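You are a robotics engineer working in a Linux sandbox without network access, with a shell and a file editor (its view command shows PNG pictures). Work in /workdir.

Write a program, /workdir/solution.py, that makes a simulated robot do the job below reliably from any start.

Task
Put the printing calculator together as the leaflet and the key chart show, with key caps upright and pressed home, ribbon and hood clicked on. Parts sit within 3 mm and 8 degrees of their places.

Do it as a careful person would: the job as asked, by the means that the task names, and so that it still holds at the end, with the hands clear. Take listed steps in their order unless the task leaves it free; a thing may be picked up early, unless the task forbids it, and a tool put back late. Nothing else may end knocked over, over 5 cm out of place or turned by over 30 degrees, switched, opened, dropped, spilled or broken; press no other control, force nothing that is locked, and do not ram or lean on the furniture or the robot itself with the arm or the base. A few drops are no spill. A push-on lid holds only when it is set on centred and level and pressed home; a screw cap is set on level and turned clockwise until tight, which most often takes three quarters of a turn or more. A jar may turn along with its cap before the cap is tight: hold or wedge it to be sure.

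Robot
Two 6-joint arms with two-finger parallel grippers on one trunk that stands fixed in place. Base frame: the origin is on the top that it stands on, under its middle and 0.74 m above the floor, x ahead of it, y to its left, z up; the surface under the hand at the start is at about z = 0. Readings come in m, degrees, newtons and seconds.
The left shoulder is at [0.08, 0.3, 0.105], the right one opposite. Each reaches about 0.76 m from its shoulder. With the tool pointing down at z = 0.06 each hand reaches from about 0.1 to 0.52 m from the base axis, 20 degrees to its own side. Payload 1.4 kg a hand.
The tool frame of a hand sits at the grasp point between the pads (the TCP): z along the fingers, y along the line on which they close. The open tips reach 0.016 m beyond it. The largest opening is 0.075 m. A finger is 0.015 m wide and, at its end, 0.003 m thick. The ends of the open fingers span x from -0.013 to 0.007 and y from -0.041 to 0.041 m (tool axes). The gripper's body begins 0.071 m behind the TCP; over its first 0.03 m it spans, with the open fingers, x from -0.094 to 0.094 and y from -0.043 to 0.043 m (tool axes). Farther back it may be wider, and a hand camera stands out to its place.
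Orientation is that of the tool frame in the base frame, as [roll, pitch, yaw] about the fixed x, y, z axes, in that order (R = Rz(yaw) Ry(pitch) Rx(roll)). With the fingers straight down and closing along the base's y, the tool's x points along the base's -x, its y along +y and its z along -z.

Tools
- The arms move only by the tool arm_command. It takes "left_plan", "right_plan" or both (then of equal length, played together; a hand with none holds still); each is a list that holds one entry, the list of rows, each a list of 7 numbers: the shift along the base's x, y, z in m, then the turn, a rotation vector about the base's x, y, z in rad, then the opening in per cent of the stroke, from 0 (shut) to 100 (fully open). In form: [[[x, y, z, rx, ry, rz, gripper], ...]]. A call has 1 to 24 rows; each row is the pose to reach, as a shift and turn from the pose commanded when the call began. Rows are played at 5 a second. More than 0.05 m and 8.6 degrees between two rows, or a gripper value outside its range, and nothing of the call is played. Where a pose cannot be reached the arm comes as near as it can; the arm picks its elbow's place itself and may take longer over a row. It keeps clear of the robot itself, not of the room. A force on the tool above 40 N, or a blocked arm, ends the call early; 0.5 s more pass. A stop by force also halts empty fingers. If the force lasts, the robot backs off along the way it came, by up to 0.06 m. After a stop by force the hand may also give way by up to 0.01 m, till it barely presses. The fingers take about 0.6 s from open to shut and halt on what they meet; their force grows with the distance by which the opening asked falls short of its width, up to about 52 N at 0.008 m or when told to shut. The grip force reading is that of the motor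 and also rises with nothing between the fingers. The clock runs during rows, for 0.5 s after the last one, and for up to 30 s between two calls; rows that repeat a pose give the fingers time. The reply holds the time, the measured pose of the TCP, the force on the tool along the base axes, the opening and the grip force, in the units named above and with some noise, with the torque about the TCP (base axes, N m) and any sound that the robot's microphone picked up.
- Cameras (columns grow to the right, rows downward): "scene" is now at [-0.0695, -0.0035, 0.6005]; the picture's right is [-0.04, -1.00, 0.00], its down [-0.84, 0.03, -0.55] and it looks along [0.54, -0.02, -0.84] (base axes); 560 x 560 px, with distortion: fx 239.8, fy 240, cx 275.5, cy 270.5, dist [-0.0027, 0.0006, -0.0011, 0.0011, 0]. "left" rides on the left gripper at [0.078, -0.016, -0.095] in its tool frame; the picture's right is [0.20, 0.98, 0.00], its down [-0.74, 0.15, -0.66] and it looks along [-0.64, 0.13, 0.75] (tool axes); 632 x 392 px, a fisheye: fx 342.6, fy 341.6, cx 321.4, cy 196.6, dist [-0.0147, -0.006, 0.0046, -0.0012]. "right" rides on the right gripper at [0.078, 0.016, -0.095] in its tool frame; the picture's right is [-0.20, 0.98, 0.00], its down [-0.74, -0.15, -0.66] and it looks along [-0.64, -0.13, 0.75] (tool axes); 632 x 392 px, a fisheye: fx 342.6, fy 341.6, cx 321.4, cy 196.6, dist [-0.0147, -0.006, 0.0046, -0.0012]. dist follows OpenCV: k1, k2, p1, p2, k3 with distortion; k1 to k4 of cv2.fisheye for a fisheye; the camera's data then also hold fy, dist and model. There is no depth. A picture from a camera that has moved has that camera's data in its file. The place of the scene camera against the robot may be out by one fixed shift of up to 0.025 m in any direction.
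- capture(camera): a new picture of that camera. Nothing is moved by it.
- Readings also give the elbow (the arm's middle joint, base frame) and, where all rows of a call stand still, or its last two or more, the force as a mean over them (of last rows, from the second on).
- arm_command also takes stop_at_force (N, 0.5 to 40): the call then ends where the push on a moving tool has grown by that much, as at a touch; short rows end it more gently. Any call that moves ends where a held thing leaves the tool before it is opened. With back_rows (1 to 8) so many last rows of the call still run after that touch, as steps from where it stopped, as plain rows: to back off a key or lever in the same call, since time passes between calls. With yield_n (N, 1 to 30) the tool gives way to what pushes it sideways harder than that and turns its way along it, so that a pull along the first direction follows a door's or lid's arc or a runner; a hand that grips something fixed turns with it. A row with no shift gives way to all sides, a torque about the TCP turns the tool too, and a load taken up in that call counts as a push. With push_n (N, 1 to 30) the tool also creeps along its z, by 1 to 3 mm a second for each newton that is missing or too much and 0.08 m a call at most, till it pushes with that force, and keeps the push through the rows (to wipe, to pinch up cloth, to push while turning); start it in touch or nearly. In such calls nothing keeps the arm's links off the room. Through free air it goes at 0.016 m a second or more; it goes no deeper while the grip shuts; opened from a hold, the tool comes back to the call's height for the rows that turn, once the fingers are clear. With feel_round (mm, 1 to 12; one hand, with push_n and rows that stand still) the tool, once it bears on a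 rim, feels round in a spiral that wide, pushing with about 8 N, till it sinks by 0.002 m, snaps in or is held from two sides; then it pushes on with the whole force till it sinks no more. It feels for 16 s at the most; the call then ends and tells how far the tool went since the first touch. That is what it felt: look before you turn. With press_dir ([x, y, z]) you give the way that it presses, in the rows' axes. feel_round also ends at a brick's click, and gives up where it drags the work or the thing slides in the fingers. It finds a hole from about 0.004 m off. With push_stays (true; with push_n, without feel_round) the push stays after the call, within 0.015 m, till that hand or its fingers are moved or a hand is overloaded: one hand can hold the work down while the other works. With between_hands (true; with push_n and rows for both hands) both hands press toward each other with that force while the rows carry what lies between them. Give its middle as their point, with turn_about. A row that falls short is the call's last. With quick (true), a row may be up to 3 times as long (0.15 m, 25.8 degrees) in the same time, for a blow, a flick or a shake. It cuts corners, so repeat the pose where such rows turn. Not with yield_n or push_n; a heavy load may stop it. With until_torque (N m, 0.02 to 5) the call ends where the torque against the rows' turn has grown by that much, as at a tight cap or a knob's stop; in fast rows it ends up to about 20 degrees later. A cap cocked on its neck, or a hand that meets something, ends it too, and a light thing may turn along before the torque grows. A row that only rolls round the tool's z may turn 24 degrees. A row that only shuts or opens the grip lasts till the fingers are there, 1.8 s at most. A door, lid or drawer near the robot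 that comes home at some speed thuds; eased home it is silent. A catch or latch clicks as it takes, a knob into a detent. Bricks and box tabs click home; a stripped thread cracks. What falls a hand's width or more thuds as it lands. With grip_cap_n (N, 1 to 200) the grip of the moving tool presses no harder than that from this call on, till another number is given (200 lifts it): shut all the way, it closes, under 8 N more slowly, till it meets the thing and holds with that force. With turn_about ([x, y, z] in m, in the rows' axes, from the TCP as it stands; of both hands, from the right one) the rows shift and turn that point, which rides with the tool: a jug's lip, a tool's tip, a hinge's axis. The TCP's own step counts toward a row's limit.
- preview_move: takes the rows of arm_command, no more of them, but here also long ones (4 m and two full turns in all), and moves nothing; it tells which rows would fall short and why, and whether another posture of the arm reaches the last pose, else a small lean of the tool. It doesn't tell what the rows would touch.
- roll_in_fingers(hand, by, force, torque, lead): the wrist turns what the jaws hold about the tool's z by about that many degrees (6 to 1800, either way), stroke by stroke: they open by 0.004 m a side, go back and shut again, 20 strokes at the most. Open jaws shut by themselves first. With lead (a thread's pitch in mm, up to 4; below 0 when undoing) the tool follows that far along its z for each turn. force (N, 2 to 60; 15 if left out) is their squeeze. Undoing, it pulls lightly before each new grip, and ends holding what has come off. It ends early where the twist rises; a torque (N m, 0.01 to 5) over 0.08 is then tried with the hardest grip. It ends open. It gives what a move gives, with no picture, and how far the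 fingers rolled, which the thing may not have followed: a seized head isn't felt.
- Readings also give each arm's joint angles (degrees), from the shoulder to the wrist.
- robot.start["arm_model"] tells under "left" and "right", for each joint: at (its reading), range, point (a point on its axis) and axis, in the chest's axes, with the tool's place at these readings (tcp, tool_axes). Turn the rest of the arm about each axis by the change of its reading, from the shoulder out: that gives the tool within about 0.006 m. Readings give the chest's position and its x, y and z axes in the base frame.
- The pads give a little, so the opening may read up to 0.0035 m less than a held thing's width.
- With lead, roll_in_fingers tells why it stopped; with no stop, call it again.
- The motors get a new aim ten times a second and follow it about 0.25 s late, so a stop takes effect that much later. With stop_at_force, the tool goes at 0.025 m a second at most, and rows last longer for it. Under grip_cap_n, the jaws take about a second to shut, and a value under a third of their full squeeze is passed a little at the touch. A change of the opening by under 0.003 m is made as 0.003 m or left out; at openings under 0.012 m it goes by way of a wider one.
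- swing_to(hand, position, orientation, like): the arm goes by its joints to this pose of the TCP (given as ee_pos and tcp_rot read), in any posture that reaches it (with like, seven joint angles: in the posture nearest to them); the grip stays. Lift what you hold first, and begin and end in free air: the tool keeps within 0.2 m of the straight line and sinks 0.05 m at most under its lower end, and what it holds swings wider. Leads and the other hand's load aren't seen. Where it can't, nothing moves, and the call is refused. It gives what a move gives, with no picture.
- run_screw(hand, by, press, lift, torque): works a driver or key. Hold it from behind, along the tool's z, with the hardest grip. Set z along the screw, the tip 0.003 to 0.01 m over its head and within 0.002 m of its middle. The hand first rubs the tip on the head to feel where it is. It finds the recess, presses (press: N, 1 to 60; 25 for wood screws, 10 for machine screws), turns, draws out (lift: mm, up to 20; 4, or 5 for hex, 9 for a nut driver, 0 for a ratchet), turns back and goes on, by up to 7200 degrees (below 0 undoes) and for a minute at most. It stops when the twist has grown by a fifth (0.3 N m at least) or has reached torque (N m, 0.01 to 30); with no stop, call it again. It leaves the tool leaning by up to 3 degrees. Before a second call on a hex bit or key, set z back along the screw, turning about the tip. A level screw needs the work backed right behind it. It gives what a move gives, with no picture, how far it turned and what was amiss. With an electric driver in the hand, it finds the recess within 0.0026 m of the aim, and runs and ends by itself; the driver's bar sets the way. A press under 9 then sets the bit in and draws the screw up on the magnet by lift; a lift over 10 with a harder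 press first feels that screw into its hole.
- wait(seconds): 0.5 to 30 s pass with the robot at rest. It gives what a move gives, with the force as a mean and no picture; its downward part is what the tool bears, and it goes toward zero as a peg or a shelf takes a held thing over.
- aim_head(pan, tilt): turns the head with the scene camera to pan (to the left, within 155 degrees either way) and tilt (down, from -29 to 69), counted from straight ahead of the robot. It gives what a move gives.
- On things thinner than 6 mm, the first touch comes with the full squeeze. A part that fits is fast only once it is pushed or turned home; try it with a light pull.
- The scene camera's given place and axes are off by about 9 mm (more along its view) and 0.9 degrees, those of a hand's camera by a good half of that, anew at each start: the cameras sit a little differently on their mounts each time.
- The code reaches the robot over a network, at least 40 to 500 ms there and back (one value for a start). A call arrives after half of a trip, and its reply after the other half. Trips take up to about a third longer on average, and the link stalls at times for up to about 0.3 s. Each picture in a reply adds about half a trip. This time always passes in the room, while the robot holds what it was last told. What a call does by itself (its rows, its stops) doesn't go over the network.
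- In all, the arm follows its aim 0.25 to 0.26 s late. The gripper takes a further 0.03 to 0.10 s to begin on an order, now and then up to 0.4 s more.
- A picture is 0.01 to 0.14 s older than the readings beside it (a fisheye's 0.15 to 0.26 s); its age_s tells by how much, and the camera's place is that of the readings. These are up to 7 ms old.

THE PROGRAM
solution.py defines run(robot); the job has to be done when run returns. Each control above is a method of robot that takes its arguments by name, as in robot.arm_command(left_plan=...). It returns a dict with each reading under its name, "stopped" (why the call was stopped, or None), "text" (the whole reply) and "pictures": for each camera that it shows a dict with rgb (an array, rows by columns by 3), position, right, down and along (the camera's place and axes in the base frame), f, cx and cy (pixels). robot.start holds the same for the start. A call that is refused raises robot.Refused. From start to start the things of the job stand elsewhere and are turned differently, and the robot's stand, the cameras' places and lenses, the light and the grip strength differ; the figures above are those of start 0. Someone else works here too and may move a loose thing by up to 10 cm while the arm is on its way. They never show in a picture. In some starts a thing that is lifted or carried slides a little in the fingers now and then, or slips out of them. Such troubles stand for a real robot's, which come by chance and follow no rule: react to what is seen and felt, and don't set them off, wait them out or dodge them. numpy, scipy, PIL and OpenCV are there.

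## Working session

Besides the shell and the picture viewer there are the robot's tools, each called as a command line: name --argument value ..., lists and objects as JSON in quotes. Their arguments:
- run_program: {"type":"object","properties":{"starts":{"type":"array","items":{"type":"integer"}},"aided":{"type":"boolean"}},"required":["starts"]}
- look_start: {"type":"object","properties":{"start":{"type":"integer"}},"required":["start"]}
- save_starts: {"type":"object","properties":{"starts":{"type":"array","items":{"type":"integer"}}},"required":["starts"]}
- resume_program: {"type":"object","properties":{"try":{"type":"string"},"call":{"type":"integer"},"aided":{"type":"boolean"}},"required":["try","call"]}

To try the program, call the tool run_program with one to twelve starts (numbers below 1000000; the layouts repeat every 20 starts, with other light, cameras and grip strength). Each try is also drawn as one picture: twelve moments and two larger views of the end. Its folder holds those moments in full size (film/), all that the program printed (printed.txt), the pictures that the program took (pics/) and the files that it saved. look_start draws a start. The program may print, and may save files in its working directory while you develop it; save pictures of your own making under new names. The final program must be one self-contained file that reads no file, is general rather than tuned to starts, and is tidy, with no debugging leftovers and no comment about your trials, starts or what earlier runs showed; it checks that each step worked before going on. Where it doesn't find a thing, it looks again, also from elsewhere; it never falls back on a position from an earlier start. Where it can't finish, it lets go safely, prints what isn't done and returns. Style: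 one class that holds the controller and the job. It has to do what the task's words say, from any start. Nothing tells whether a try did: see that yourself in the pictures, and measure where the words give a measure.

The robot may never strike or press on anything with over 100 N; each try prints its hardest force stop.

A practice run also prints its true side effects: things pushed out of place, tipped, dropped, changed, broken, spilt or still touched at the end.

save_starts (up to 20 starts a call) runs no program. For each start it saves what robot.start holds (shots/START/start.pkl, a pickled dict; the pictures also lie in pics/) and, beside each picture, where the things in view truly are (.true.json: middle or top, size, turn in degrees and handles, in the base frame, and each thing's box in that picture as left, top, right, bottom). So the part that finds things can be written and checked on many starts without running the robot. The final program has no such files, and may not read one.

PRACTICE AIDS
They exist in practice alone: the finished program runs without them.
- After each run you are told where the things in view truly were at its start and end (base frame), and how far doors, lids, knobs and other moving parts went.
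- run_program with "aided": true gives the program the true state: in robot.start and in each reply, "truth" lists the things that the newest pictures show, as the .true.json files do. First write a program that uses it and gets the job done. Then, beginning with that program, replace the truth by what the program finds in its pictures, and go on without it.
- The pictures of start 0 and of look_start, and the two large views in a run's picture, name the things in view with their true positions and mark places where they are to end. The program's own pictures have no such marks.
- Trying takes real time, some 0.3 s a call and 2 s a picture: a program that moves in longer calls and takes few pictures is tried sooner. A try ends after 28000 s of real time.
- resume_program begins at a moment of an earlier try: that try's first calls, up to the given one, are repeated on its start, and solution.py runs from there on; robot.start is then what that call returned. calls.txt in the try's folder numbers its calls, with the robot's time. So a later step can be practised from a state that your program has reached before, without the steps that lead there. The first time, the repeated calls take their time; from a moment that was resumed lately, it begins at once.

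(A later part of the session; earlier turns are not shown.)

```bash
cd /workdir && sed -n 1,520p src/e_job.py
```

```text
# ---------------------------------------------------------------- the job

TRAVEL_HEIGHT = 130.0
OVERVIEWS = [(x, 240) for x in (-100, 30)]
SEARCH_VIEWS = [(x, y) for x in (-100, 30, -40, -170) for y in (240, -240, 130, -130, 360, -360, 0)]
REST_SPOTS = [(x, y) for x in (-90, -30, 30) for y in (190, 245, 300, -245, -290)]
DOWN = np.array([0.0, 0.0, -1.0, 0.0, 0.0, 0.0])


class Setback(Exception):
    """A step did not work."""


class CalculatorAssembly:
    """Finds the calculator and its loose parts with the cameras and fits the parts one by one."""

    def __init__(self, robot):
        self.robot, self.readings = robot, robot.start
        self.calculator, self.surroundings, self.parts = calculator_model(), room_model(), parts_in_order()
        self.world, self.room, self.sightings, self.oriented = np.eye(4), None, [], False
        self.arms = [Record(hand=hand, side=side, grip=WIDEST, held=None, parked=False, eye=None,
                            chain=chain_of(robot.start['arm_model'][hand], np.array(robot.start['chest position'])),
                            error=np.zeros(len(ERROR_SPREAD)), doubt=np.diag(ERROR_SPREAD ** 2))
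                     for hand, side in (('left', 1), ('right', -1))]

    # ------------------------------------------------------------ what is known

    def opening(self, arm):
        return self.readings[arm.hand + '_opening'] * 1000

    def joints(self, arm):
        return np.radians(self.readings[arm.hand + '_joint angles'])[JOINTS]

    def reading(self, arm):
        """The tool's pose in the base frame, as the motors tell it."""
        position = np.array(self.readings[arm.hand + '_ee_pos']) * 1000
        return shifted(*position) @ turned(*self.readings[arm.hand + '_tcp_rot'])

    def tool(self, arm):
        """Where the tool is believed to be."""
        return inv(self.world) @ stepped(self.reading(arm), error_basis(arm.chain, self.joints(arm)) @ arm.error)

    def aim_for(self, arm, goal):
        """The reading at which the tool will be at the goal, with the joint angles and the room that they leave."""
        joints, _ = solve_joints(arm.chain, self.world @ goal)
        aim = stepped(self.world @ goal, -error_basis(arm.chain, joints) @ arm.error)
        joints, room = solve_joints(arm.chain, aim, joints)
        return Record(pose=aim, joints=joints, room=room)

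    def nearer_arm(self, x, y):
        return self.arms[0 if apply(self.world, [x, y, 0])[1] > 0 else 1]

    def outward(self, arm, T):
        """The level direction from the arm's shoulder to a pose."""
        return unit((T[:3, 3] - apply(inv(self.world), arm.chain.points[0])) * [1, 1, 0])

    def fitted_parts(self, frame=np.eye(4)):
        return [(part.model, frame @ part.seat) for part in self.parts if part.fitted]

    def loose_parts(self, frame=np.eye(4)):
        return [(sighting.shape.model, frame @ sighting.pose) for sighting in self.sightings if sighting.best > 0.7]

    def obstacles(self):
        return [(self.surroundings, self.room), (self.calculator, np.eye(4))] + self.fitted_parts() + self.loose_parts()

    # ------------------------------------------------------------ motion

    def rows(self, arm, steps):
        rows = [[*map(float, step[:3] / 1000), *map(float, step[3:]), arm.grip / WIDEST * 100] for step in steps]
        return {arm.hand + '_plan': [rows]}

    def command(self, arm, steps, **options):
        """Plays steps from the pose last commanded, and attends to what is heard and felt meanwhile."""
        self.readings = self.robot.arm_command(**self.rows(arm, steps), **options)
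        arm.parked, hold, text = False, arm.held, self.readings['text']
        if hold and self.opening(arm) < hold.width - 5:
            arm.held, hold.part.dropped, hold.part.last_seen = None, True, self.tool(arm) @ hold.in_hand
            raise Setback(f'{hold.part.name} has slipped out of the fingers')
        if hold and ('snap' in text or 'pop' in text):
            hold.clicked = text.rfind('snap') > text.rfind('pop')
        if self.readings['stopped'] or 'out of reach' in text:
            raise Setback(self.readings['stopped'] or f'the {arm.hand} hand fell short')

    def set_grip(self, arm, opening, squeeze=200):
        arm.grip = min(opening, WIDEST)
        self.command(arm, [np.zeros(6)] * 4, grip_cap_n=squeeze)

    def move(self, arm, *goals, pace=35.0):
        """Takes the tool along straight lines through the goals."""
        path = [self.reading(arm)]
        for goal in goals:
            path += line(path[-1], self.aim_for(arm, goal).pose, pace)
        for first in range(0, len(path) - 1, 23):
            steps = [step_between(path[first], T) for T in path[first + 1:first + 24]]
            self.command(arm, steps + steps[-1:])

    def halfway(self, arm, start, end):
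        """The pose between two others; a wide turn goes round the way that the joints allow."""
        middle = stepped(start, step_between(start, end) / 2)
        if gap_between(start, end)[1] > 120:
            joints = (self.aim_for(arm, start).joints + self.aim_for(arm, end).joints) / 2
            middle[:3, :3] = (inv(self.world) @ forward(arm.chain, joints)[0])[:3, :3]
        return middle

    def within_reach(self, arm, goal):
        """The goal, leaning outward as far as the wrist needs to get there; or None."""
        for lean in np.radians(np.arange(0, 45, 4)):
            leaning = stepped(goal, np.r_[0, 0, 0, lean * np.cross(self.outward(arm, goal), UP)])
            if self.aim_for(arm, leaning).room > 5:
                return leaning
        return None

    def route(self, arm, goal):
        """Poses that lead up, across above everything on the table, and down to the goal."""
        start, end = (shifted(z=max(0, TRAVEL_HEIGHT - T[2, 3])) @ T for T in (self.tool(arm), goal))
        tops = [self.within_reach(arm, T) for T in (start, self.halfway(arm, start, end), end)]
        return [T for T in tops if T is not None] + [goal]

    def travel(self, arm, goal):
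        self.move(arm, *self.route(arm, goal))

    def carry(self, arm, goal):
        """Takes a held part across no higher than it must go, so that it would not fall far."""
        hold, start, scene = arm.held, self.tool(arm), self.obstacles()
        points = np.vstack([hand_points(hold.width), apply(hold.in_hand, hold.shape.model.points)])
        tallest = max([2 * p.half[2] for p in self.parts if not p.fitted and p is not hold.part] + [8])

        def lift_over(T):
            least = max(0, TRAY_FLOOR + tallest + 10 - apply(T, points)[:, 2].min())
            lifts = least + np.arange(0, 100, 5)
            return next((h for h in lifts if clearance(apply(T, points) + h * UP, scene) > 9), lifts[-1])

        middle = self.halfway(arm, start, goal)
        path = [start] + line(start, middle, 20) + line(middle, goal, 20)
        lifts = [lift_over(T) for T in path]
        path = [shifted(z=max(lifts[max(0, k - 1):k + 2])) @ T for k, T in enumerate(path)]
        self.move(arm, *[T for T in (self.within_reach(arm, T) for T in path) if T is not None], goal, pace=25)

    def can_go(self, arm, goal):
        """Whether the arm gets to the goal, and a little nearer, without meeting the robot's own body."""
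        self.make_way_for(arm)
        goals = self.route(arm, shifted(z=40) @ goal) + [shifted(*-6 * self.outward(arm, goal)) @ goal]
        steps = [step_between(self.reading(arm), self.aim_for(arm, T).pose) for T in goals]
        return 'fall short' not in self.robot.preview_move(**self.rows(arm, steps))['text']

    def rise(self, arm, height):
        self.move(arm, shifted(z=height) @ self.tool(arm), pace=12)

    def creep(self, arm, step, lift):
        """A small exact step: it ends by way of a lift, where a fading wiggle takes the stiction out of the joints."""
        wiggle = forward(arm.chain, self.joints(arm))[1] @ np.radians([1.2, 0, 0, 0, 1.5, 1.5])
        top = step - lift * DOWN
        steps = [-0.7 * max(top[2], 0) * DOWN]
        steps += [top + wiggle * share for share in (1, 1, -0.8, -0.8, 0.6, 0.6, -0.4, -0.4, 0.25, 0.25, -0.12)]
        self.command(arm, steps + [step - lift * share * DOWN for share in np.linspace(0.9, 0, 11) ** 1.3] + [step])

    def push_down(self, arm, force):
        """Pushes straight down and eases off again: each soft joint is wound up by just its share of the load."""
        joints = self.joints(arm)
        T, J = forward(arm.chain, joints)
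        windup = J.T @ (force * DOWN) / JOINT_STIFFNESS
        shares = (0.2, 0.4, 0.6, 0.8, 0.9, 1, 1, 1, 1, 0.75, 0.5, 0.25, 0, 0)
        self.command(arm, [step_between(T, forward(arm.chain, joints + share * windup)[0]) for share in shares])

    def park(self, arm):
        if not arm.parked:
            self.travel(arm, inv(self.world) @ shifted(260, 420 * arm.side, 150) @ downward(lean=10))
            arm.parked = True

    def make_way_for(self, arm):
        for other in self.arms:
            if other is not arm:
                self.park(other)

    # ------------------------------------------------------------ seeing

    def picture(self, camera):
        return view_of(self.robot.capture(camera=camera)['pictures'][camera])

    def look(self, arm):
        """A picture from the hand, with the calculator's frame and the fingers placed in the camera."""
        view = self.picture(arm.hand)
        view.frame = arm.eye @ inv(self.tool(arm))
        view.hiding = [(hand_model(self.opening(arm)), arm.eye)]
        return view

    def furnish(self, view):
        """Tells the view where the room, the calculator and the fitted parts are."""
        view.room = view.frame @ self.room
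        view.hiding += [(self.calculator, view.frame), *self.fitted_parts(view.frame)]
        return view

    def find_calculator(self):
        """Places the calculator's frame roughly, from the scene camera."""
        for arm in self.arms:
            self.park(arm)
        for tilt in (57, 50, 64):
            self.robot.aim_head(pan=0, tilt=tilt)
            view = self.picture('scene')
            ahead = inv(view.read) @ shifted(350)
            starts = [T for yaw in spread(30, 6) for T in search(view, self.calculator, ahead @ turned(z=yaw), around(
                ahead, spread(150, 6), spread(240, 6), yaw=[yaw]), count=2, blur=1.5)]
            found = best_of(fit(view, self.calculator, T, self.fitted_parts(T), (40, 40, 15, 0.004, 0.004, 0.1), (5, 3))
                            for T in starts)
            if found.share > 0.55:
                self.move_frame(inv(self.world) @ view.read @ found.pose)
                self.room = np.eye(4) if self.room is None else self.room
                return
        raise Setback('the calculator is not to be seen')

    def move_frame(self, T):
        """Lets the calculator's frame follow the calculator, which is found at T."""
        T = shifted(*T[:2, 3]) @ turned(z=heading(T))
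        self.world, self.room = self.world @ T, None if self.room is None else inv(T) @ self.room
        for sighting in self.sightings:
            sighting.pose = inv(T) @ sighting.pose

    def calibrate_eye(self, arm):
        """Finds how the hand's camera sits on its mount, from the fingers in its picture."""
        nominal = inv(camera_mount(arm.side))
        shifts = twists(grid(spread(21, 1.5), spread(21, 1.5), spread(20, 4), [0], [0], [0])) @ nominal
        view, opening = view_of(self.robot.start['pictures'][arm.hand]), self.robot.start[arm.hand + '_opening'] * 1000
        for height in (150, 120, 90, None):
            hand = hand_model(opening)
            found = best_of(fit(view, hand, T, slack=(6, 6, 6, 0.01, 0.01, 0.01), prior=nominal, reaches=(8, 4, 3))
                            for T in search(view, hand, nominal, shifts, blur=3))
            if found.share > 0.6:
                arm.eye = found.pose
                return
            if height:
                self.travel(arm, shifted(-60, 240 * arm.side, height) @ downward(lean=20))
                view, opening = self.picture(arm.hand), self.opening(arm)
        raise Setback(f'the {arm.hand} camera does not show the fingers')

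    def register(self, view, doubt=8):
        """Lines the view's frame up with the calculator in the picture, and tells whether that worked."""
        hiding, wide = view.hiding + self.fitted_parts(view.frame), doubt > 10
        shifts = spread(doubt, 3 if wide else 2)
        guesses = around(view.frame, shifts, shifts, *((spread(12, 6), spread(2, 2)) if wide else ()))
        found = best_of(fit(view, self.calculator, T, hiding, reaches=(8, 5, 3))
                        for T in search(view, self.calculator, view.frame, guesses, hiding, 6 if wide else 2, 2.5))
        if found.share < (0.55 if wide else 0.35) or found.count < 80:
            return False
        view.frame = found.pose
        return True

    def learn(self, arm, view):
        """Learns the arm's errors from a registered view; a jump means that the calculator has moved."""
        tool = inv(view.frame) @ arm.eye
        distance, angle = gap_between(self.tool(arm), tool)
        if self.oriented and (distance > 7 or angle > 2.5):
            self.move_frame(self.tool(arm) @ inv(tool))
        H = error_basis(arm.chain, self.joints(arm))
        surprise = step_between(self.reading(arm), self.world @ tool) - H @ arm.error
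        gain = arm.doubt @ H.T @ np.linalg.inv(H @ arm.doubt @ H.T + np.diag(np.repeat([0.8, 0.003], 3) ** 2))
        arm.error, arm.doubt = arm.error + gain @ surprise, arm.doubt - gain @ H @ arm.doubt

    def look_near(self, arm):
        """A picture from the hand that is lined up with the calculator if the hand is above it."""
        view, (x, y) = self.look(arm), self.tool(arm)[:2, 3]
        if abs(x) < 130 and abs(y) < 90 and self.register(view):
            self.learn(arm, view)
        return self.furnish(view)

    def calibrate_arm(self, arm):
        """Looks at the calculator from several sides to learn where the hand truly is."""
        seen = 0
        arm.error, arm.doubt = np.zeros(len(ERROR_SPREAD)), np.diag(ERROR_SPREAD ** 2)
        for x, y, yaw in ((-80, 70, 0), (-40, 0, 0), (-50, 40, -80), (-110, 30, -20), (-60, 110, -50), (-100, 0, 0)):
            goal = self.within_reach(arm, shifted(x, y * arm.side, TRAVEL_HEIGHT) @ downward(yaw * arm.side))
            if goal is not None and seen < 3:
                self.travel(arm, goal)
                view = self.look(arm)
                if self.register(view, 10 if seen else 54):
                    self.learn(arm, view)
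                    seen += 1
        if seen < 2:
            raise Setback(f'the {arm.hand} hand does not see the calculator')

    def orient(self):
        """Finds the calculator, tunes both arms to it and looks over the trays."""
        self.sightings = []
        self.find_calculator()
        for arm in self.arms:
            self.make_way_for(arm)
            if arm.eye is None:
                self.calibrate_eye(arm)
            self.set_grip(arm, WIDEST)
            self.calibrate_arm(arm)
            for x, y in OVERVIEWS:
                self.survey(x, y * arm.side)
        self.oriented = True

    # ------------------------------------------------------------ finding the parts

    def scan(self, view, expected=()):
        """Notes the loose parts that stand upright in a picture, and returns these sightings."""
        fresh = sightings_in(view, [part for part in self.parts if not part.fitted], expected)
        self.sightings = distinct(fresh + self.sightings)
        return fresh

    def survey(self, x, y):
        """Scans the table from above a place, with the fingers shut and out of the way; returns the view, if any."""
        arm = self.nearer_arm(x, y)
        goal = self.within_reach(arm, shifted(x, y, TRAVEL_HEIGHT) @ downward())
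        if goal is None or x > apply(self.room, [BOARD_FOOT, y, 0])[0] - 60 or not self.can_go(arm, goal):
            return None
        arm.grip = 0
        self.travel(arm, goal)
        view = self.furnish(self.look(arm))
        self.scan(view)
        return view

    def likeliest(self, part):
        """The sighting that may best be the part, if any may."""
        def odds(s):
            return s.trust - 4 * (s.best - s.matches[part.name][0])
        return max((s for s in self.sightings if part.name in s.matches and odds(s) > 0.2), key=odds, default=None)

    def forget(self, T):
        self.sightings = [sighting for sighting in self.sightings if gap_between(sighting.pose, T)[0] > 10]

    def upright(self, part, sighting):
        """The part's pose in a sighting; of the turns that look alike, the one next to its turn on the calculator."""
        yaw = heading(sighting.pose) + sighting.matches[part.name][1]
        return shifted(*sighting.pose[:3, 3]) @ turned(z=(yaw + 45) % part.symmetry - 45)

    def hover_over(self, hold):
        self.make_way_for(hold.arm)
        hold.arm.grip = min(hold.width + hold.spare, WIDEST)
        self.travel(hold.arm, shifted(z=30 + hold.shape.half[2]) @ hold.source @ hold.grasp)
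        return self.look_near(hold.arm)

    def check_sighting(self, part, sighting):
        """Brings an open hand above a sighting; returns the hold if it is the part indeed."""
        self.forget(sighting.pose)
        source = part.last_seen = self.upright(part, sighting)
        hold = self.plan_fitting(part, source) or self.plan_setting_down(part, part, source)
        for seen in self.scan(self.hover_over(hold), [sighting]) if hold else ():
            if part.name in seen.matches and seen.matches[part.name][0] == seen.best > 0.62:
                hold.source = self.upright(part, seen)
                distance, angle = gap_between(source, hold.source)
                if distance < 8 and angle < 12:
                    self.forget(seen.pose)
                    return hold
        return None

    def views_of(self, place):
        """Pictures of a place from two sides, from close by."""
        views, scene, arm = [], self.obstacles(), self.nearer_arm(*place[:2])
        for yaws in ((0, 20, -20), (-75, 75, -50, 50), (50, -50)):
            goals = (shifted(*place) @ shifted(z=height) @ downward(yaw * arm.side, lean)
                     for yaw, height, lean in grid(yaws, (60, 85, 110), (10, 0, 25)))
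            goal = next((T for T in goals if len(views) < 2 and self.aim_for(arm, T).room > 5
                         and clearance(apply(T, hand_points(0)), scene) > 10 and self.can_go(arm, T)), None)
            if goal is not None:
                arm.grip = 0
                self.travel(arm, goal)
                views.append(self.look_near(arm))
        return views

    def check_suspect(self, part, place):
        """Takes a close look at something that may be the part, tumbled; returns a hold to set it down better."""
        views = self.views_of(place)
        found = tumbled_pose(views, part, place) if len(views) > 1 else None
        if found is None or found.share < 0.6:
            return None
        for view in views:
            if any(gap_between(seen.pose, found.pose)[0] < 8 and seen.best > 0.7
                   for seen in self.scan(view, [Record(pose=found.pose, shape=part)])):
                return None
        self.forget(found.pose)
        hold = self.plan_setting_down(part, found.shape, found.pose)
        if hold:
            self.hover_over(hold)
        return hold

    def approach(self, part):
        """Finds the part, wherever and however it lies, and returns a hold with the open hand above it."""
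        places, checked = list(SEARCH_VIEWS), []
        if part.last_seen is not None:
            places.append(tuple(part.last_seen[:2, 3] - [20, 0]))
        for turn in range(len(places)):
            for _ in range(3):
                sighting = self.likeliest(part)
                hold = sighting and (turn or not part.dropped) and self.check_sighting(part, sighting)
                if hold:
                    return hold
            if part.last_seen is not None:
                places.sort(key=lambda place: norm(part.last_seen[:2, 3] - [20, 0] - place))
            view = self.survey(*places.pop(0))
            if view and (part.dropped or turn > 3) and not self.likeliest(part):
                ground = [(self.surroundings, view.room), (self.calculator, view.frame)]
                known = self.fitted_parts(view.frame) + self.loose_parts(view.frame)
                for place in [p for p in suspects(view, part, ground, known) if all(norm(p - q) > 12 for q in checked)][:2]:
                    checked.append(place)
                    hold = self.check_suspect(part, place)
                    if hold:
                        return hold
        raise Setback(f'{part.name} is not to be found within reach')

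    # ------------------------------------------------------------ planning

    def ease(self, arm, T, openings, scene):
        """How easily the arm gets to a tool pose from above, and how free the hand is there."""
        room = min(self.aim_for(arm, shifted(z=height) @ T).room for height in (0, 45))
        free = clearance(apply(T, hand_points(*openings)), scene) if room > 2 else -1
        return min(room, 10) / 2 + 2 * min(free, 6) if free > -1 else -np.inf

    def holds_on(self, part, shape, source, leans, tips):
        """The ways in which either arm may take a part, or its stand-in, where it lies."""
        scene = self.obstacles()
        for grasp, width, awkward in grasps_on(shape, leans, tips):
            T = source @ grasp
            for arm in self.arms if T[2, 2] < -0.78 else ():
                ease, spare = max((self.ease(arm, T, (width - 2, width + spare / 2, width + spare), scene)
                                   + spare / 3, spare) for spare in (24, 16, 10))
                again = sum(hand == arm.hand and gap_between(grasp, tried)[1] < 5 for hand, tried in part.tried)
                merit = ease - awkward - 4 * again + 2 * (arm.side * source[1, 3] > 0)
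                if np.isfinite(merit):
                    yield Record(part=part, shape=shape, arm=arm, source=source, grasp=grasp, width=width,
                                 spare=spare, merit=merit, clicked=False)

    def best_hold(self, holds):
        """Of holds with their targets, the best one that keeps clear of the robot's body; or None."""
        holds = sorted((hold for hold in holds if np.isfinite(hold.merit)), key=lambda hold: -hold.merit)
        return next((hold for hold in holds
                     if all(self.can_go(hold.arm, T @ hold.grasp) for T in (hold.source, hold.target))), None)

    def plan_fitting(self, part, source):
        """A hold that suits both where the part stands and its seat."""
        holds, scene = list(self.holds_on(part, part, source, (0, 10, 20, 30), [part.tips])), self.obstacles()
        for hold in holds:
            hold.target = part.seat
            hold.merit += self.ease(hold.arm, part.seat @ hold.grasp, (hold.width - 2, hold.width + 7), scene)
        return self.best_hold(holds)

    def plan_setting_down(self, part, shape, source):
        """A hold that brings the part to a free spot on a tray, and nearer to upright and straight than it is."""
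        holds = list(self.holds_on(part, shape, source, spread(48, 12), [part.tips, part.tips + 4]))
        spots = [shifted(*apply(self.room, [x, y, TRAY_FLOOR])) for x, y in REST_SPOTS]
        spots = sorted((T for T in spots if all(gap_between(s.pose, T)[0] > norm(s.shape.half) + norm(part.half) + 15
                                                for s in self.sightings)), key=lambda T: gap_between(source, T)[0])
        turns, scene, plans = [downward(*turn) for turn in grid((0, 90, -90), spread(36, 12))], self.obstacles(), []
        for arm in self.arms:
            for turn in turns:
                ends = (T @ shifted(z=9) @ turn @ shifted(*-PAD) for T in spots)
                end = next((T for T in ends if self.ease(arm, T, (17, 41), scene) > 10), None)
                for hold in [hold for hold in holds if hold.arm is arm and end is not None]:
                    target = end @ inv(hold.grasp)
                    target[2, 3] += TRAY_FLOOR - apply(target, shape.model.solids[0].corners)[:, 2].min()
                    merit = hold.merit - work_left(shape, target) - gap_between(source, target)[0] / 50
                    plans.append(Record(**{**vars(hold), 'target': target, 'merit': merit}))
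        return self.best_hold(plans)

    # ------------------------------------------------------------ picking up and setting down

    def pick_up(self, hold):
        """Lowers the open fingers round the part, centres them by sight, grips and lifts."""
        arm, part, shape, source = hold.arm, hold.part, hold.shape, hold.source
        part.tried.append((arm.hand, hold.grasp))
        part.last_seen, part.dropped = source, True
        self.move(arm, shifted(z=2 * shape.half[2] + 4) @ source @ hold.grasp, pace=12)
        for tolerance in (1, 1.3, 1.6, 2):
            self.move(arm, source @ hold.grasp, pace=8)
            view = self.look(arm)
            guess = view.frame @ hold.source
            found = locate(view, shape, guess, poses_near(guess, 7), (1.5, 1.5, 1.5, 0.01, 0.01, 0.2))
            if found.share < 0.6 and min(found.share, found.match) < 0.4:
                raise Setback(f'{part.name} does not lie between the fingers')
            source = inv(view.frame) @ found.pose
            miss = untwist(inv(self.tool(arm)) @ source @ hold.grasp)
            if (np.abs(miss) < tolerance * np.array([2.2, 4, 1.8, 1, 1, 0.08])).all():
                break
        else:
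            raise Setback(f'the fingers do not get round {part.name}')
        hold.source, hold.in_hand = source, twist(miss * [1, 0, 1, 0, 1, 0]) @ inv(hold.grasp)
        self.set_grip(arm, 0, part.squeeze)
        if abs(self.opening(arm) - hold.width + 1) > (3 if hold.target is part.seat else 5):
            self.let_go(hold)
            raise Setback(f'{part.name} is askew between the fingers')
        arm.held = hold
        self.rise(arm, 20)

    def let_go(self, hold):
        self.command(hold.arm, [-4 * DOWN] * 3)
        hold.arm.held = None
        self.set_grip(hold.arm, max(hold.width, self.opening(hold.arm)) + 9)
        self.rise(hold.arm, 35)

    def set_down(self, hold, target):
        goal = target @ inv(hold.in_hand)
        self.carry(hold.arm, shifted(z=20) @ goal)
        self.move(hold.arm, shifted(z=-3) @ goal, pace=5)
        hold.part.last_seen = target
        self.let_go(hold)

    # ------------------------------------------------------------ fitting

    def held_pose(self, hold, view):
        """The held part's pose in the camera. A picture tells its bearing well, but hardly its distance."""
        eye, part = hold.arm.eye, hold.part
        expected = eye @ hold.in_hand
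        sight = unit(expected[:3, 3]) @ expected[:3, :3]
        slack = np.diag(np.repeat([4, 0.03], 3) ** 2)
        slack[:3, :3] -= (4 ** 2 - 0.3 ** 2) * np.outer(sight, sight)
        found = locate(view, part, expected, eye @ around(np.eye(4), spread(4, 1)) @ hold.in_hand, slack)
        if found.share + found.match < 1.1 or gap_between(expected, found.pose)[0] > 2:
            slides = twists(grid(spread(6, 2), [0], spread(9, 1), [0], np.radians(spread(30, 6)), [0]))
            guesses = eye @ shifted(*PAD) @ slides @ shifted(*-PAD) @ hold.in_hand
            slid = locate(view, part, expected, guesses, (1, 1, 5, 0.1, 0.1, 0.05))
            if slid.share + slid.match > max(0.8, found.share + found.match - 0.1):
                found, hold.in_hand = slid, inv(eye) @ slid.pose
        if found.share + found.match < 0.8:
            raise Setback(f'{part.name} is not to be seen between the fingers')
        return found.pose

    def watch(self, hold):
        """A registered view, with the poses of the tool and of the held part against the calculator."""
        view = self.look(hold.arm)
```

```bash
cd /workdir && sed -n 520,640p src/e_job.py; cat src/d_spot.py
```

```text
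        view = self.look(hold.arm)
        held = self.held_pose(hold, view)
        view.hiding.append((hold.part.model, held))
        if not (self.register(view) or self.register(view, 30)):
            self.oriented = False
            raise Setback('the calculator is not where it was')
        view.hiding.pop()
        view.tool, view.part = inv(view.frame) @ hold.arm.eye, inv(view.frame) @ held
        return view

    def feel_depth(self, hold, view):
        """The part stands on its mount's rim: that known height tells how far from the camera it really is."""
        sight = unit((view.part - inv(view.frame))[:3, 3])
        farther = np.clip((hold.part.seat[2, 3] + hold.part.entry - view.part[2, 3]) / sight[2], -4, 4)
        view.part = shifted(*farther * sight) @ view.part
        hold.in_hand = inv(view.tool) @ view.part

    def set_on(self, hold):
        """Lines the part up over its mount and lowers it gently; where it lands on the mount's rim, it tries again."""
        arm, part = hold.arm, hold.part

        def step_to(height):
            return step_between(view.tool, shifted(z=height) @ part.seat @ inv(view.part) @ view.tool)

        def offset():
            return (view.part - part.seat)[:3, 3]

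        self.carry(arm, shifted(z=part.hover + 12) @ part.seat @ inv(hold.in_hand))
        view, level = self.watch(hold), None
        self.learn(arm, view)
        for attempt in range(14):
            miss = norm(offset()[:2])
            lowering = level is not None or attempt > 0 and miss < 2
            target = (part.gate or -5) if lowering else part.hover
            step = step_to(target) * np.where(DOWN, 1, 1 if miss > 3 else 0.8)
            if level is not None:
                step[2] = target - level
            self.creep(arm, step, part.hover + 10 - target)
            view, level = self.watch(hold), target if lowering else None
            if lowering and part.gate and offset()[2] < part.gate + 4:
                self.command(arm, [step_to(-5) * share for share in np.linspace(0.1, 1, 12)] + [step_to(-5)])
                view, level = self.watch(hold), -5
            if (hold.clicked or lowering and offset()[2] < 0.6 * part.entry) and self.press_home(hold):
                return
            if lowering and not part.gate and offset()[2] > 0.3 * part.entry:
                self.feel_depth(hold, view)
        raise Setback(f'{part.name} does not go onto its mount')

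    def press_home(self, hold):
        for force in (hold.part.press, hold.part.press + 8) if hold.part.press else ():
            self.push_down(hold.arm, force)
            if hold.clicked:
                break
        return hold.clicked or not hold.part.press

    def sits_right(self, view, part):
        seat = view.frame @ part.seat
        found = locate(view, part, seat, poses_near(seat, 4), (3, 3, 1, 0.03, 0.03, 0.1))
        distance, angle = gap_between(seat, found.pose)
        return found.share + found.match > 0.9 and distance < 3 and angle < 8

    def fit_part(self, hold):
        """Puts the held part on, lets go of it, and makes sure that it sits as it should."""
        part = hold.part
        try:
            self.set_on(hold)
        except Setback:
            if not (hold.clicked and hold.arm.held):
                raise
        self.let_go(hold)
        part.last_seen = part.seat
        part.fitted = (self.sits_right(self.look_near(hold.arm), part)
                       or any(self.sits_right(view, part) for view in self.views_of(part.seat[:3, 3])))

    # ------------------------------------------------------------ the whole job

    def install(self, part):
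        for _ in range(12):
            try:
                for hold in [arm.held for arm in self.arms if arm.held]:
                    self.set_down(hold, hold.source)
                if not self.oriented:
                    self.orient()
                hold = self.approach(part)
                self.pick_up(hold)
                if hold.target is part.seat:
                    self.fit_part(hold)
                else:
                    self.set_down(hold, hold.target)
            except Setback as setback:
                print('trying again:', setback)
            if part.fitted:
                return
        raise Setback(f'{part.name} could not be fitted')

    def assemble(self):
        for part in self.parts:
            self.install(part)
        for arm in self.arms:
            self.park(arm)
# ---------------------------------------------------------------- finding loose parts

def flattened(view, T, half, step):
    """The pixels of a patch in the plane z = 0 of a pose in the camera; its x runs up and its y to the left."""
    x, y = np.meshgrid(-spread(half[0], step), -spread(half[1], step), indexing='ij')
    points = apply(T, np.dstack([x, y, 0 * x]))
    return points, project(view, points)


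def print_image(marks, half, step, blur):
    """Strokes, each a width and a run of points (to the right, upward), as ink on a patch."""
    fine = np.zeros([round(2 * h / step + 1) * 4 for h in half], np.uint8)
    for width, *path in marks:
        points = (np.reshape(path, (-1, 2)) * [1, -1] / step * 4 + np.array(fine.shape[::-1]) / 2 - 0.5) * 16
        cv2.polylines(fine, [np.round(points).astype(np.int32)], False, 255, round(width / step * 4), cv2.LINE_AA, 4)
    ink = cv2.resize(fine, None, fx=0.25, fy=0.25, interpolation=cv2.INTER_AREA).astype(np.float32)
    return cv2.GaussianBlur(ink, (0, 0), sigmaX=blur[1], sigmaY=blur[0])


def fine_detail(image):
    return image - cv2.GaussianBlur(image, (0, 0), 3.2)


def print_match(view, T, part, margin=(1.5, 1.5), step=0.5):
    """How well the top of a thing at T shows the part's print, and the pose near T that centres the print."""
    pixels = flattened(view, T @ shifted(z=part.half[2]), np.add(part.label, margin), step)[1]
    blur = [1.1 / max(norm(np.diff(pixels, axis=axis), axis=2).mean(), 0.1) for axis in (0, 1)]
    patch = fine_detail(np.log(sample(view.rgb, pixels).mean(2) + 14))
    ink = fine_detail(print_image(part.marks, part.label, step, blur)) * (1 if min(part.colour) < 128 else -1)
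    scores = cv2.matchTemplate(patch, ink, cv2.TM_CCOEFF_NORMED)
    return scores.max(), T @ shifted(*(margin - step * np.array(np.unravel_index(scores.argmax(), scores.shape))))


def print_matches(view, T, parts):
    """For each part, how well a thing at T shows its print, and the turn at which it does."""
    return {part.name: max((print_match(view, T @ turned(z=turn), part)[0], turn)
                           for turn in range(0, 360, 90 if part.half[0] == part.half[1] else 180)) for part in parts}


def tint(rgb):
    """Colour on a scale where hue counts for more than light and shade."""
    level = np.log(np.add(rgb, 14.0))
    return 3 * level - 2 * level.mean(-1, keepdims=True)


def plan_view(view, level, hiding, step=2.0):
    """A level around the camera as seen from straight above, and where it is in plain sight."""
    middle = shifted(*inv(view.frame)[:2, 3], level)
    points, pixels = flattened(view, view.frame @ middle, (300, 300), step)
    coarse = unit(points[::2, ::2])
    hidden = (cast(hiding, coarse.reshape(-1, 3))[2] >= 0).reshape(coarse.shape[:2])
    hidden = cv2.resize(cv2.dilate(hidden.astype(np.uint8), None), points.shape[:2])
    known = inside(view, pixels, 1) & (hidden == 0) & (apply(inv(view.room), points)[..., 0] < BOARD_FOOT)
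    return Record(middle=middle, step=step, tint=tint(sample(view.rgb, pixels)), known=known)


def blobs(plan, part, count):
    """Poses at which something of the part's size and colour stands out from the ground on every side."""
    image = np.dstack([plan.known * (plan.tint @ unit(tint(part.colour) - tint(GROUND))), plan.known]).astype('f4')
    size, centre = plan.known.shape, (np.array(plan.known.shape) - 1) / 2
    length = np.round(1.6 * part.half[:2] / plan.step).astype(int)
    reach = np.round(np.add.outer(part.half[:2], [-6, 0.5 * part.half[2] + 6]) / plan.step).astype(int)
    yaws = np.arange(0, 90, 45) if length[0] == length[1] else np.arange(0, 180, 15)
    scores = []
    for yaw in yaws:
        turn = cv2.getRotationMatrix2D(centre, -float(yaw), 1)
        squared = cv2.warpAffine(image, turn, size)
        strips = np.array([[np.roll(blurred, sign * offset, axis) for offset in reach[axis]]
                           for axis, blurred in enumerate((cv2.blur(squared, (length[1], 5)),
                                                           cv2.blur(squared, (5, length[0])))) for sign in (1, -1)])
        means, seen = strips[..., 0] / (strips[..., 1] + 1e-6), (strips[..., 1] > 0.25).all(1)
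        contrasts = np.where(seen, np.tanh(means[:, 0] - means[:, 1]), 0.2)
        score = np.where(seen.sum(0) > 2, contrasts.min(0) + contrasts.mean(0) / 2, 0)
        scores.append(cv2.warpAffine(score.astype('f4'), turn, size, flags=cv2.WARP_INVERSE_MAP))
    best, found = cv2.GaussianBlur(np.max(scores, 0), (0, 0), 1.5), []
    while len(found) < count and best.max() > 0.15:
        row, column = np.unravel_index(best.argmax(), size)
        yaw = yaws[np.argmax([score[row, column] for score in scores])]
        found.append(plan.middle @ shifted(*(centre - [row, column]) * plan.step) @ turned(z=yaw))
        cv2.circle(best, (int(column), int(row)), int(1.3 * reach[:, 1].min()), 0, -1)
    return found


RESTING = (10, 10, 1, 0.003, 0.003, 0.2)


def poses_near(T, doubt):
    return around(T, spread(doubt, doubt / 7), spread(doubt, doubt / 7), yaw=spread(12, 6))


def outline_near(view, part, guess, doubt, slack=RESTING):
    """Fits the outline of the part's kind to something that rests within doubt of a guess in the camera."""
    starts = [search(view, part.model, T, poses_near(T, doubt), view.hiding, 1, 1.5)[0]
              for T in around(guess, yaw=(-30, 0, 30) if part.half[0] == part.half[1] else (0,))]
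    starts += search(view, part.model, guess, poses_near(guess, doubt / 3), view.hiding, 1, 1.5)
    return best_of(fit(view, part.model, T, view.hiding, slack, (4, 3)) for T in starts)


def locate(view, part, guess, candidates, slack):
    """The part's pose in the camera: of the outlines that fit near a guess, the one that also shows its print."""
    starts = [guess] + search(view, part.model, guess, candidates, view.hiding, 2, 1.5)
    if part.marks:
        starts.append(print_match(view, guess, part, np.round(0.4 * part.half[:2]) + 4)[1])
    fits = [fit(view, part.model, T, view.hiding, slack, (4, 3), guess) for T in starts]
    for found in fits:
        found.match = print_match(view, found.pose, part)[0] if part.marks else found.share
    return max(fits, key=lambda found: found.share + 2 * found.match)


def identify(view, kind, guess):
    """The sighting of a thing near the guess, with what it reads as among parts of one kind; or None."""
    found = outline_near(view, kind[0], view.frame @ guess, 8 + 0.3 * kind[0].half.max())
    if found.share < 0.45 or found.count < 25:
        return None
    matches = {kind[0].name: (found.share, 0)}
    if kind[0].marks:
        matches = print_matches(view, found.pose, kind)
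        part = max(kind, key=lambda p: matches[p.name])
        T = found.pose @ turned(z=matches[part.name][1])
        found = locate(view, part, T, poses_near(T, 4), RESTING)
        matches = print_matches(view, found.pose, kind)
    best = max(matches.values())[0]
    if found.share < 0.5 or best < 0.55:
        return None
    return Record(pose=inv(view.frame) @ found.pose, shape=kind[0], matches=matches, best=best,
                  trust=best - norm(found.pose[:3, 3]) / 1500)


def sightings_in(view, parts, earlier):
    """Everything in a picture that looks like one of the parts, or lies where one was seen earlier."""
    plan, kinds, sightings = plan_view(view, TRAY_FLOOR + 10, view.hiding), {}, []
    for part in parts:
        kinds.setdefault(part.kind, []).append(part)
    for key, kind in kinds.items():
        for guess in [s.pose for s in earlier if s.shape.kind == key] + blobs(plan, kind[0], len(kind) + 4):
            sightings.append(identify(view, kind, shifted(z=TRAY_FLOOR + kind[0].half[2] - guess[2, 3]) @ guess))
    return distinct(filter(None, sightings))


def distinct(sightings):
    """Of sightings at one spot, the most trustworthy."""
    kept = []
    for new in sorted(sightings, key=lambda s: -s.trust):
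        if all(clearance(new.pose[None, :3, 3], [(old.shape.model, old.pose)]) > 3 for old in kept):
            kept.append(new)
    return kept


# ---------------------------------------------------------------- finding parts that have tumbled

TUMBLED = (5, 5, 5, 0.25, 0.25, 0.25)


def suspects(view, part, ground, known):
    """Places, on the table or on the calculator, where something shaped like the part lies in any posture."""
    plan, eye, found = plan_view(view, 30, view.hiding[:1] + known), inv(view.frame)[:3, 3], []
    for shape in [part] + postures(part):
        for blob in blobs(plan, shape, 14):
            sight = unit(blob[:3, 3] - eye)
            depth = cast(ground, sight[None] @ view.frame[:3, :3].T)[0][0] + (shape.half[2] + 2) / sight[2]
            guess = view.frame @ pose(blob[:3, :3], eye + min(depth, 500) * sight)
            found.append(outline_near(view, shape, guess, 6 + 0.3 * shape.half.max(), TUMBLED))
    places = []
    for outline in sorted(found, key=lambda f: -f.share):
        place = apply(inv(view.frame), outline.pose[:3, 3])
        if outline.share > 0.5 and outline.count > 15 and all(norm(place - other) > 15 for other in places):
            places.append(place)
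    return places


def fit_across(views, shape, T, slack):
    """Fits a pose against the calculator to several pictures, one after the other."""
    doubt, shares = np.diag(np.square(slack)), []
    for view in views:
        found = fit(view, shape.model, view.frame @ T, view.hiding, doubt, (5, 3))
        T = inv(view.frame) @ found.pose
        doubt = np.linalg.inv(np.linalg.inv(doubt) + found.information / 2) + np.diag(np.repeat([0.7, 0.01], 3) ** 2)
        shares.append(found.share * min(1, found.count / 20))
    return Record(shape=shape, pose=T, share=np.mean(shares))


def faces_shown(views, part, T):
    """How well a part at T shows its print on top, or its socket underneath."""
    underside, matches = Record(half=part.half, marks=SOCKET, colour=WHITE, label=(6, 6)), [0.35]
    for view in views if part.marks else ():
        seen = view.frame @ T
        facing = -unit(seen[:3, 3]) @ seen[:3, 2]
        if facing > 0.2:
            matches.append(print_matches(view, seen, [part])[part.name][0])
        elif facing < -0.2:
            matches.append(print_match(view, seen @ turned(y=180), underside)[0])
    return np.mean(matches)


def tumbled_pose(views, part, place):
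    """The stand-in, and its pose, that best explain pictures of a part that lies anyhow at a place."""
    view, fits = views[0], []
    tilt = min(30, 300 / part.half.max())
    tilts = [np.eye(4)] + [turned(z=towards) @ turned(y=tilt) @ turned(z=-towards) for towards in range(0, 360, 60)]
    for shape in postures(part):
        flat = shifted(*place[:2], TRAY_FLOOR / 2 + shape.half[2])
        starts = [(shifted(*place) @ T, TUMBLED) for T in tilts] + [(flat, (5, 5, 2, 0.01, 0.01, 0.25))]
        for start, slack in starts if place[2] < flat[2, 3] + 12 else starts[:-1]:
            for yaw in np.arange(0, 90 if shape.half[0] == shape.half[1] else 180, 22.5):
                T = view.frame @ start @ turned(z=yaw)
                T = search(view, shape.model, T, poses_near(T, 5 + 0.2 * shape.half.max()), view.hiding, 1, 1.5)[0]
                fits.append(fit_across(views, shape, inv(view.frame) @ T, slack))
                fits[-1].merit = fits[-1].share + 0.12 * (start is flat)
    choices = [Record(shape=Record(**{**vars(f.shape), 'turn': turn}), pose=f.pose, share=f.share,
                      merit=f.merit + 0.4 * faces_shown(views, part, f.pose @ turn))
               for f in sorted(fits, key=lambda f: -f.merit)[:10] for turn in (f.shape.turn, f.shape.turn @ turned(y=180))]
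    return max(choices, key=lambda choice: choice.merit)
```

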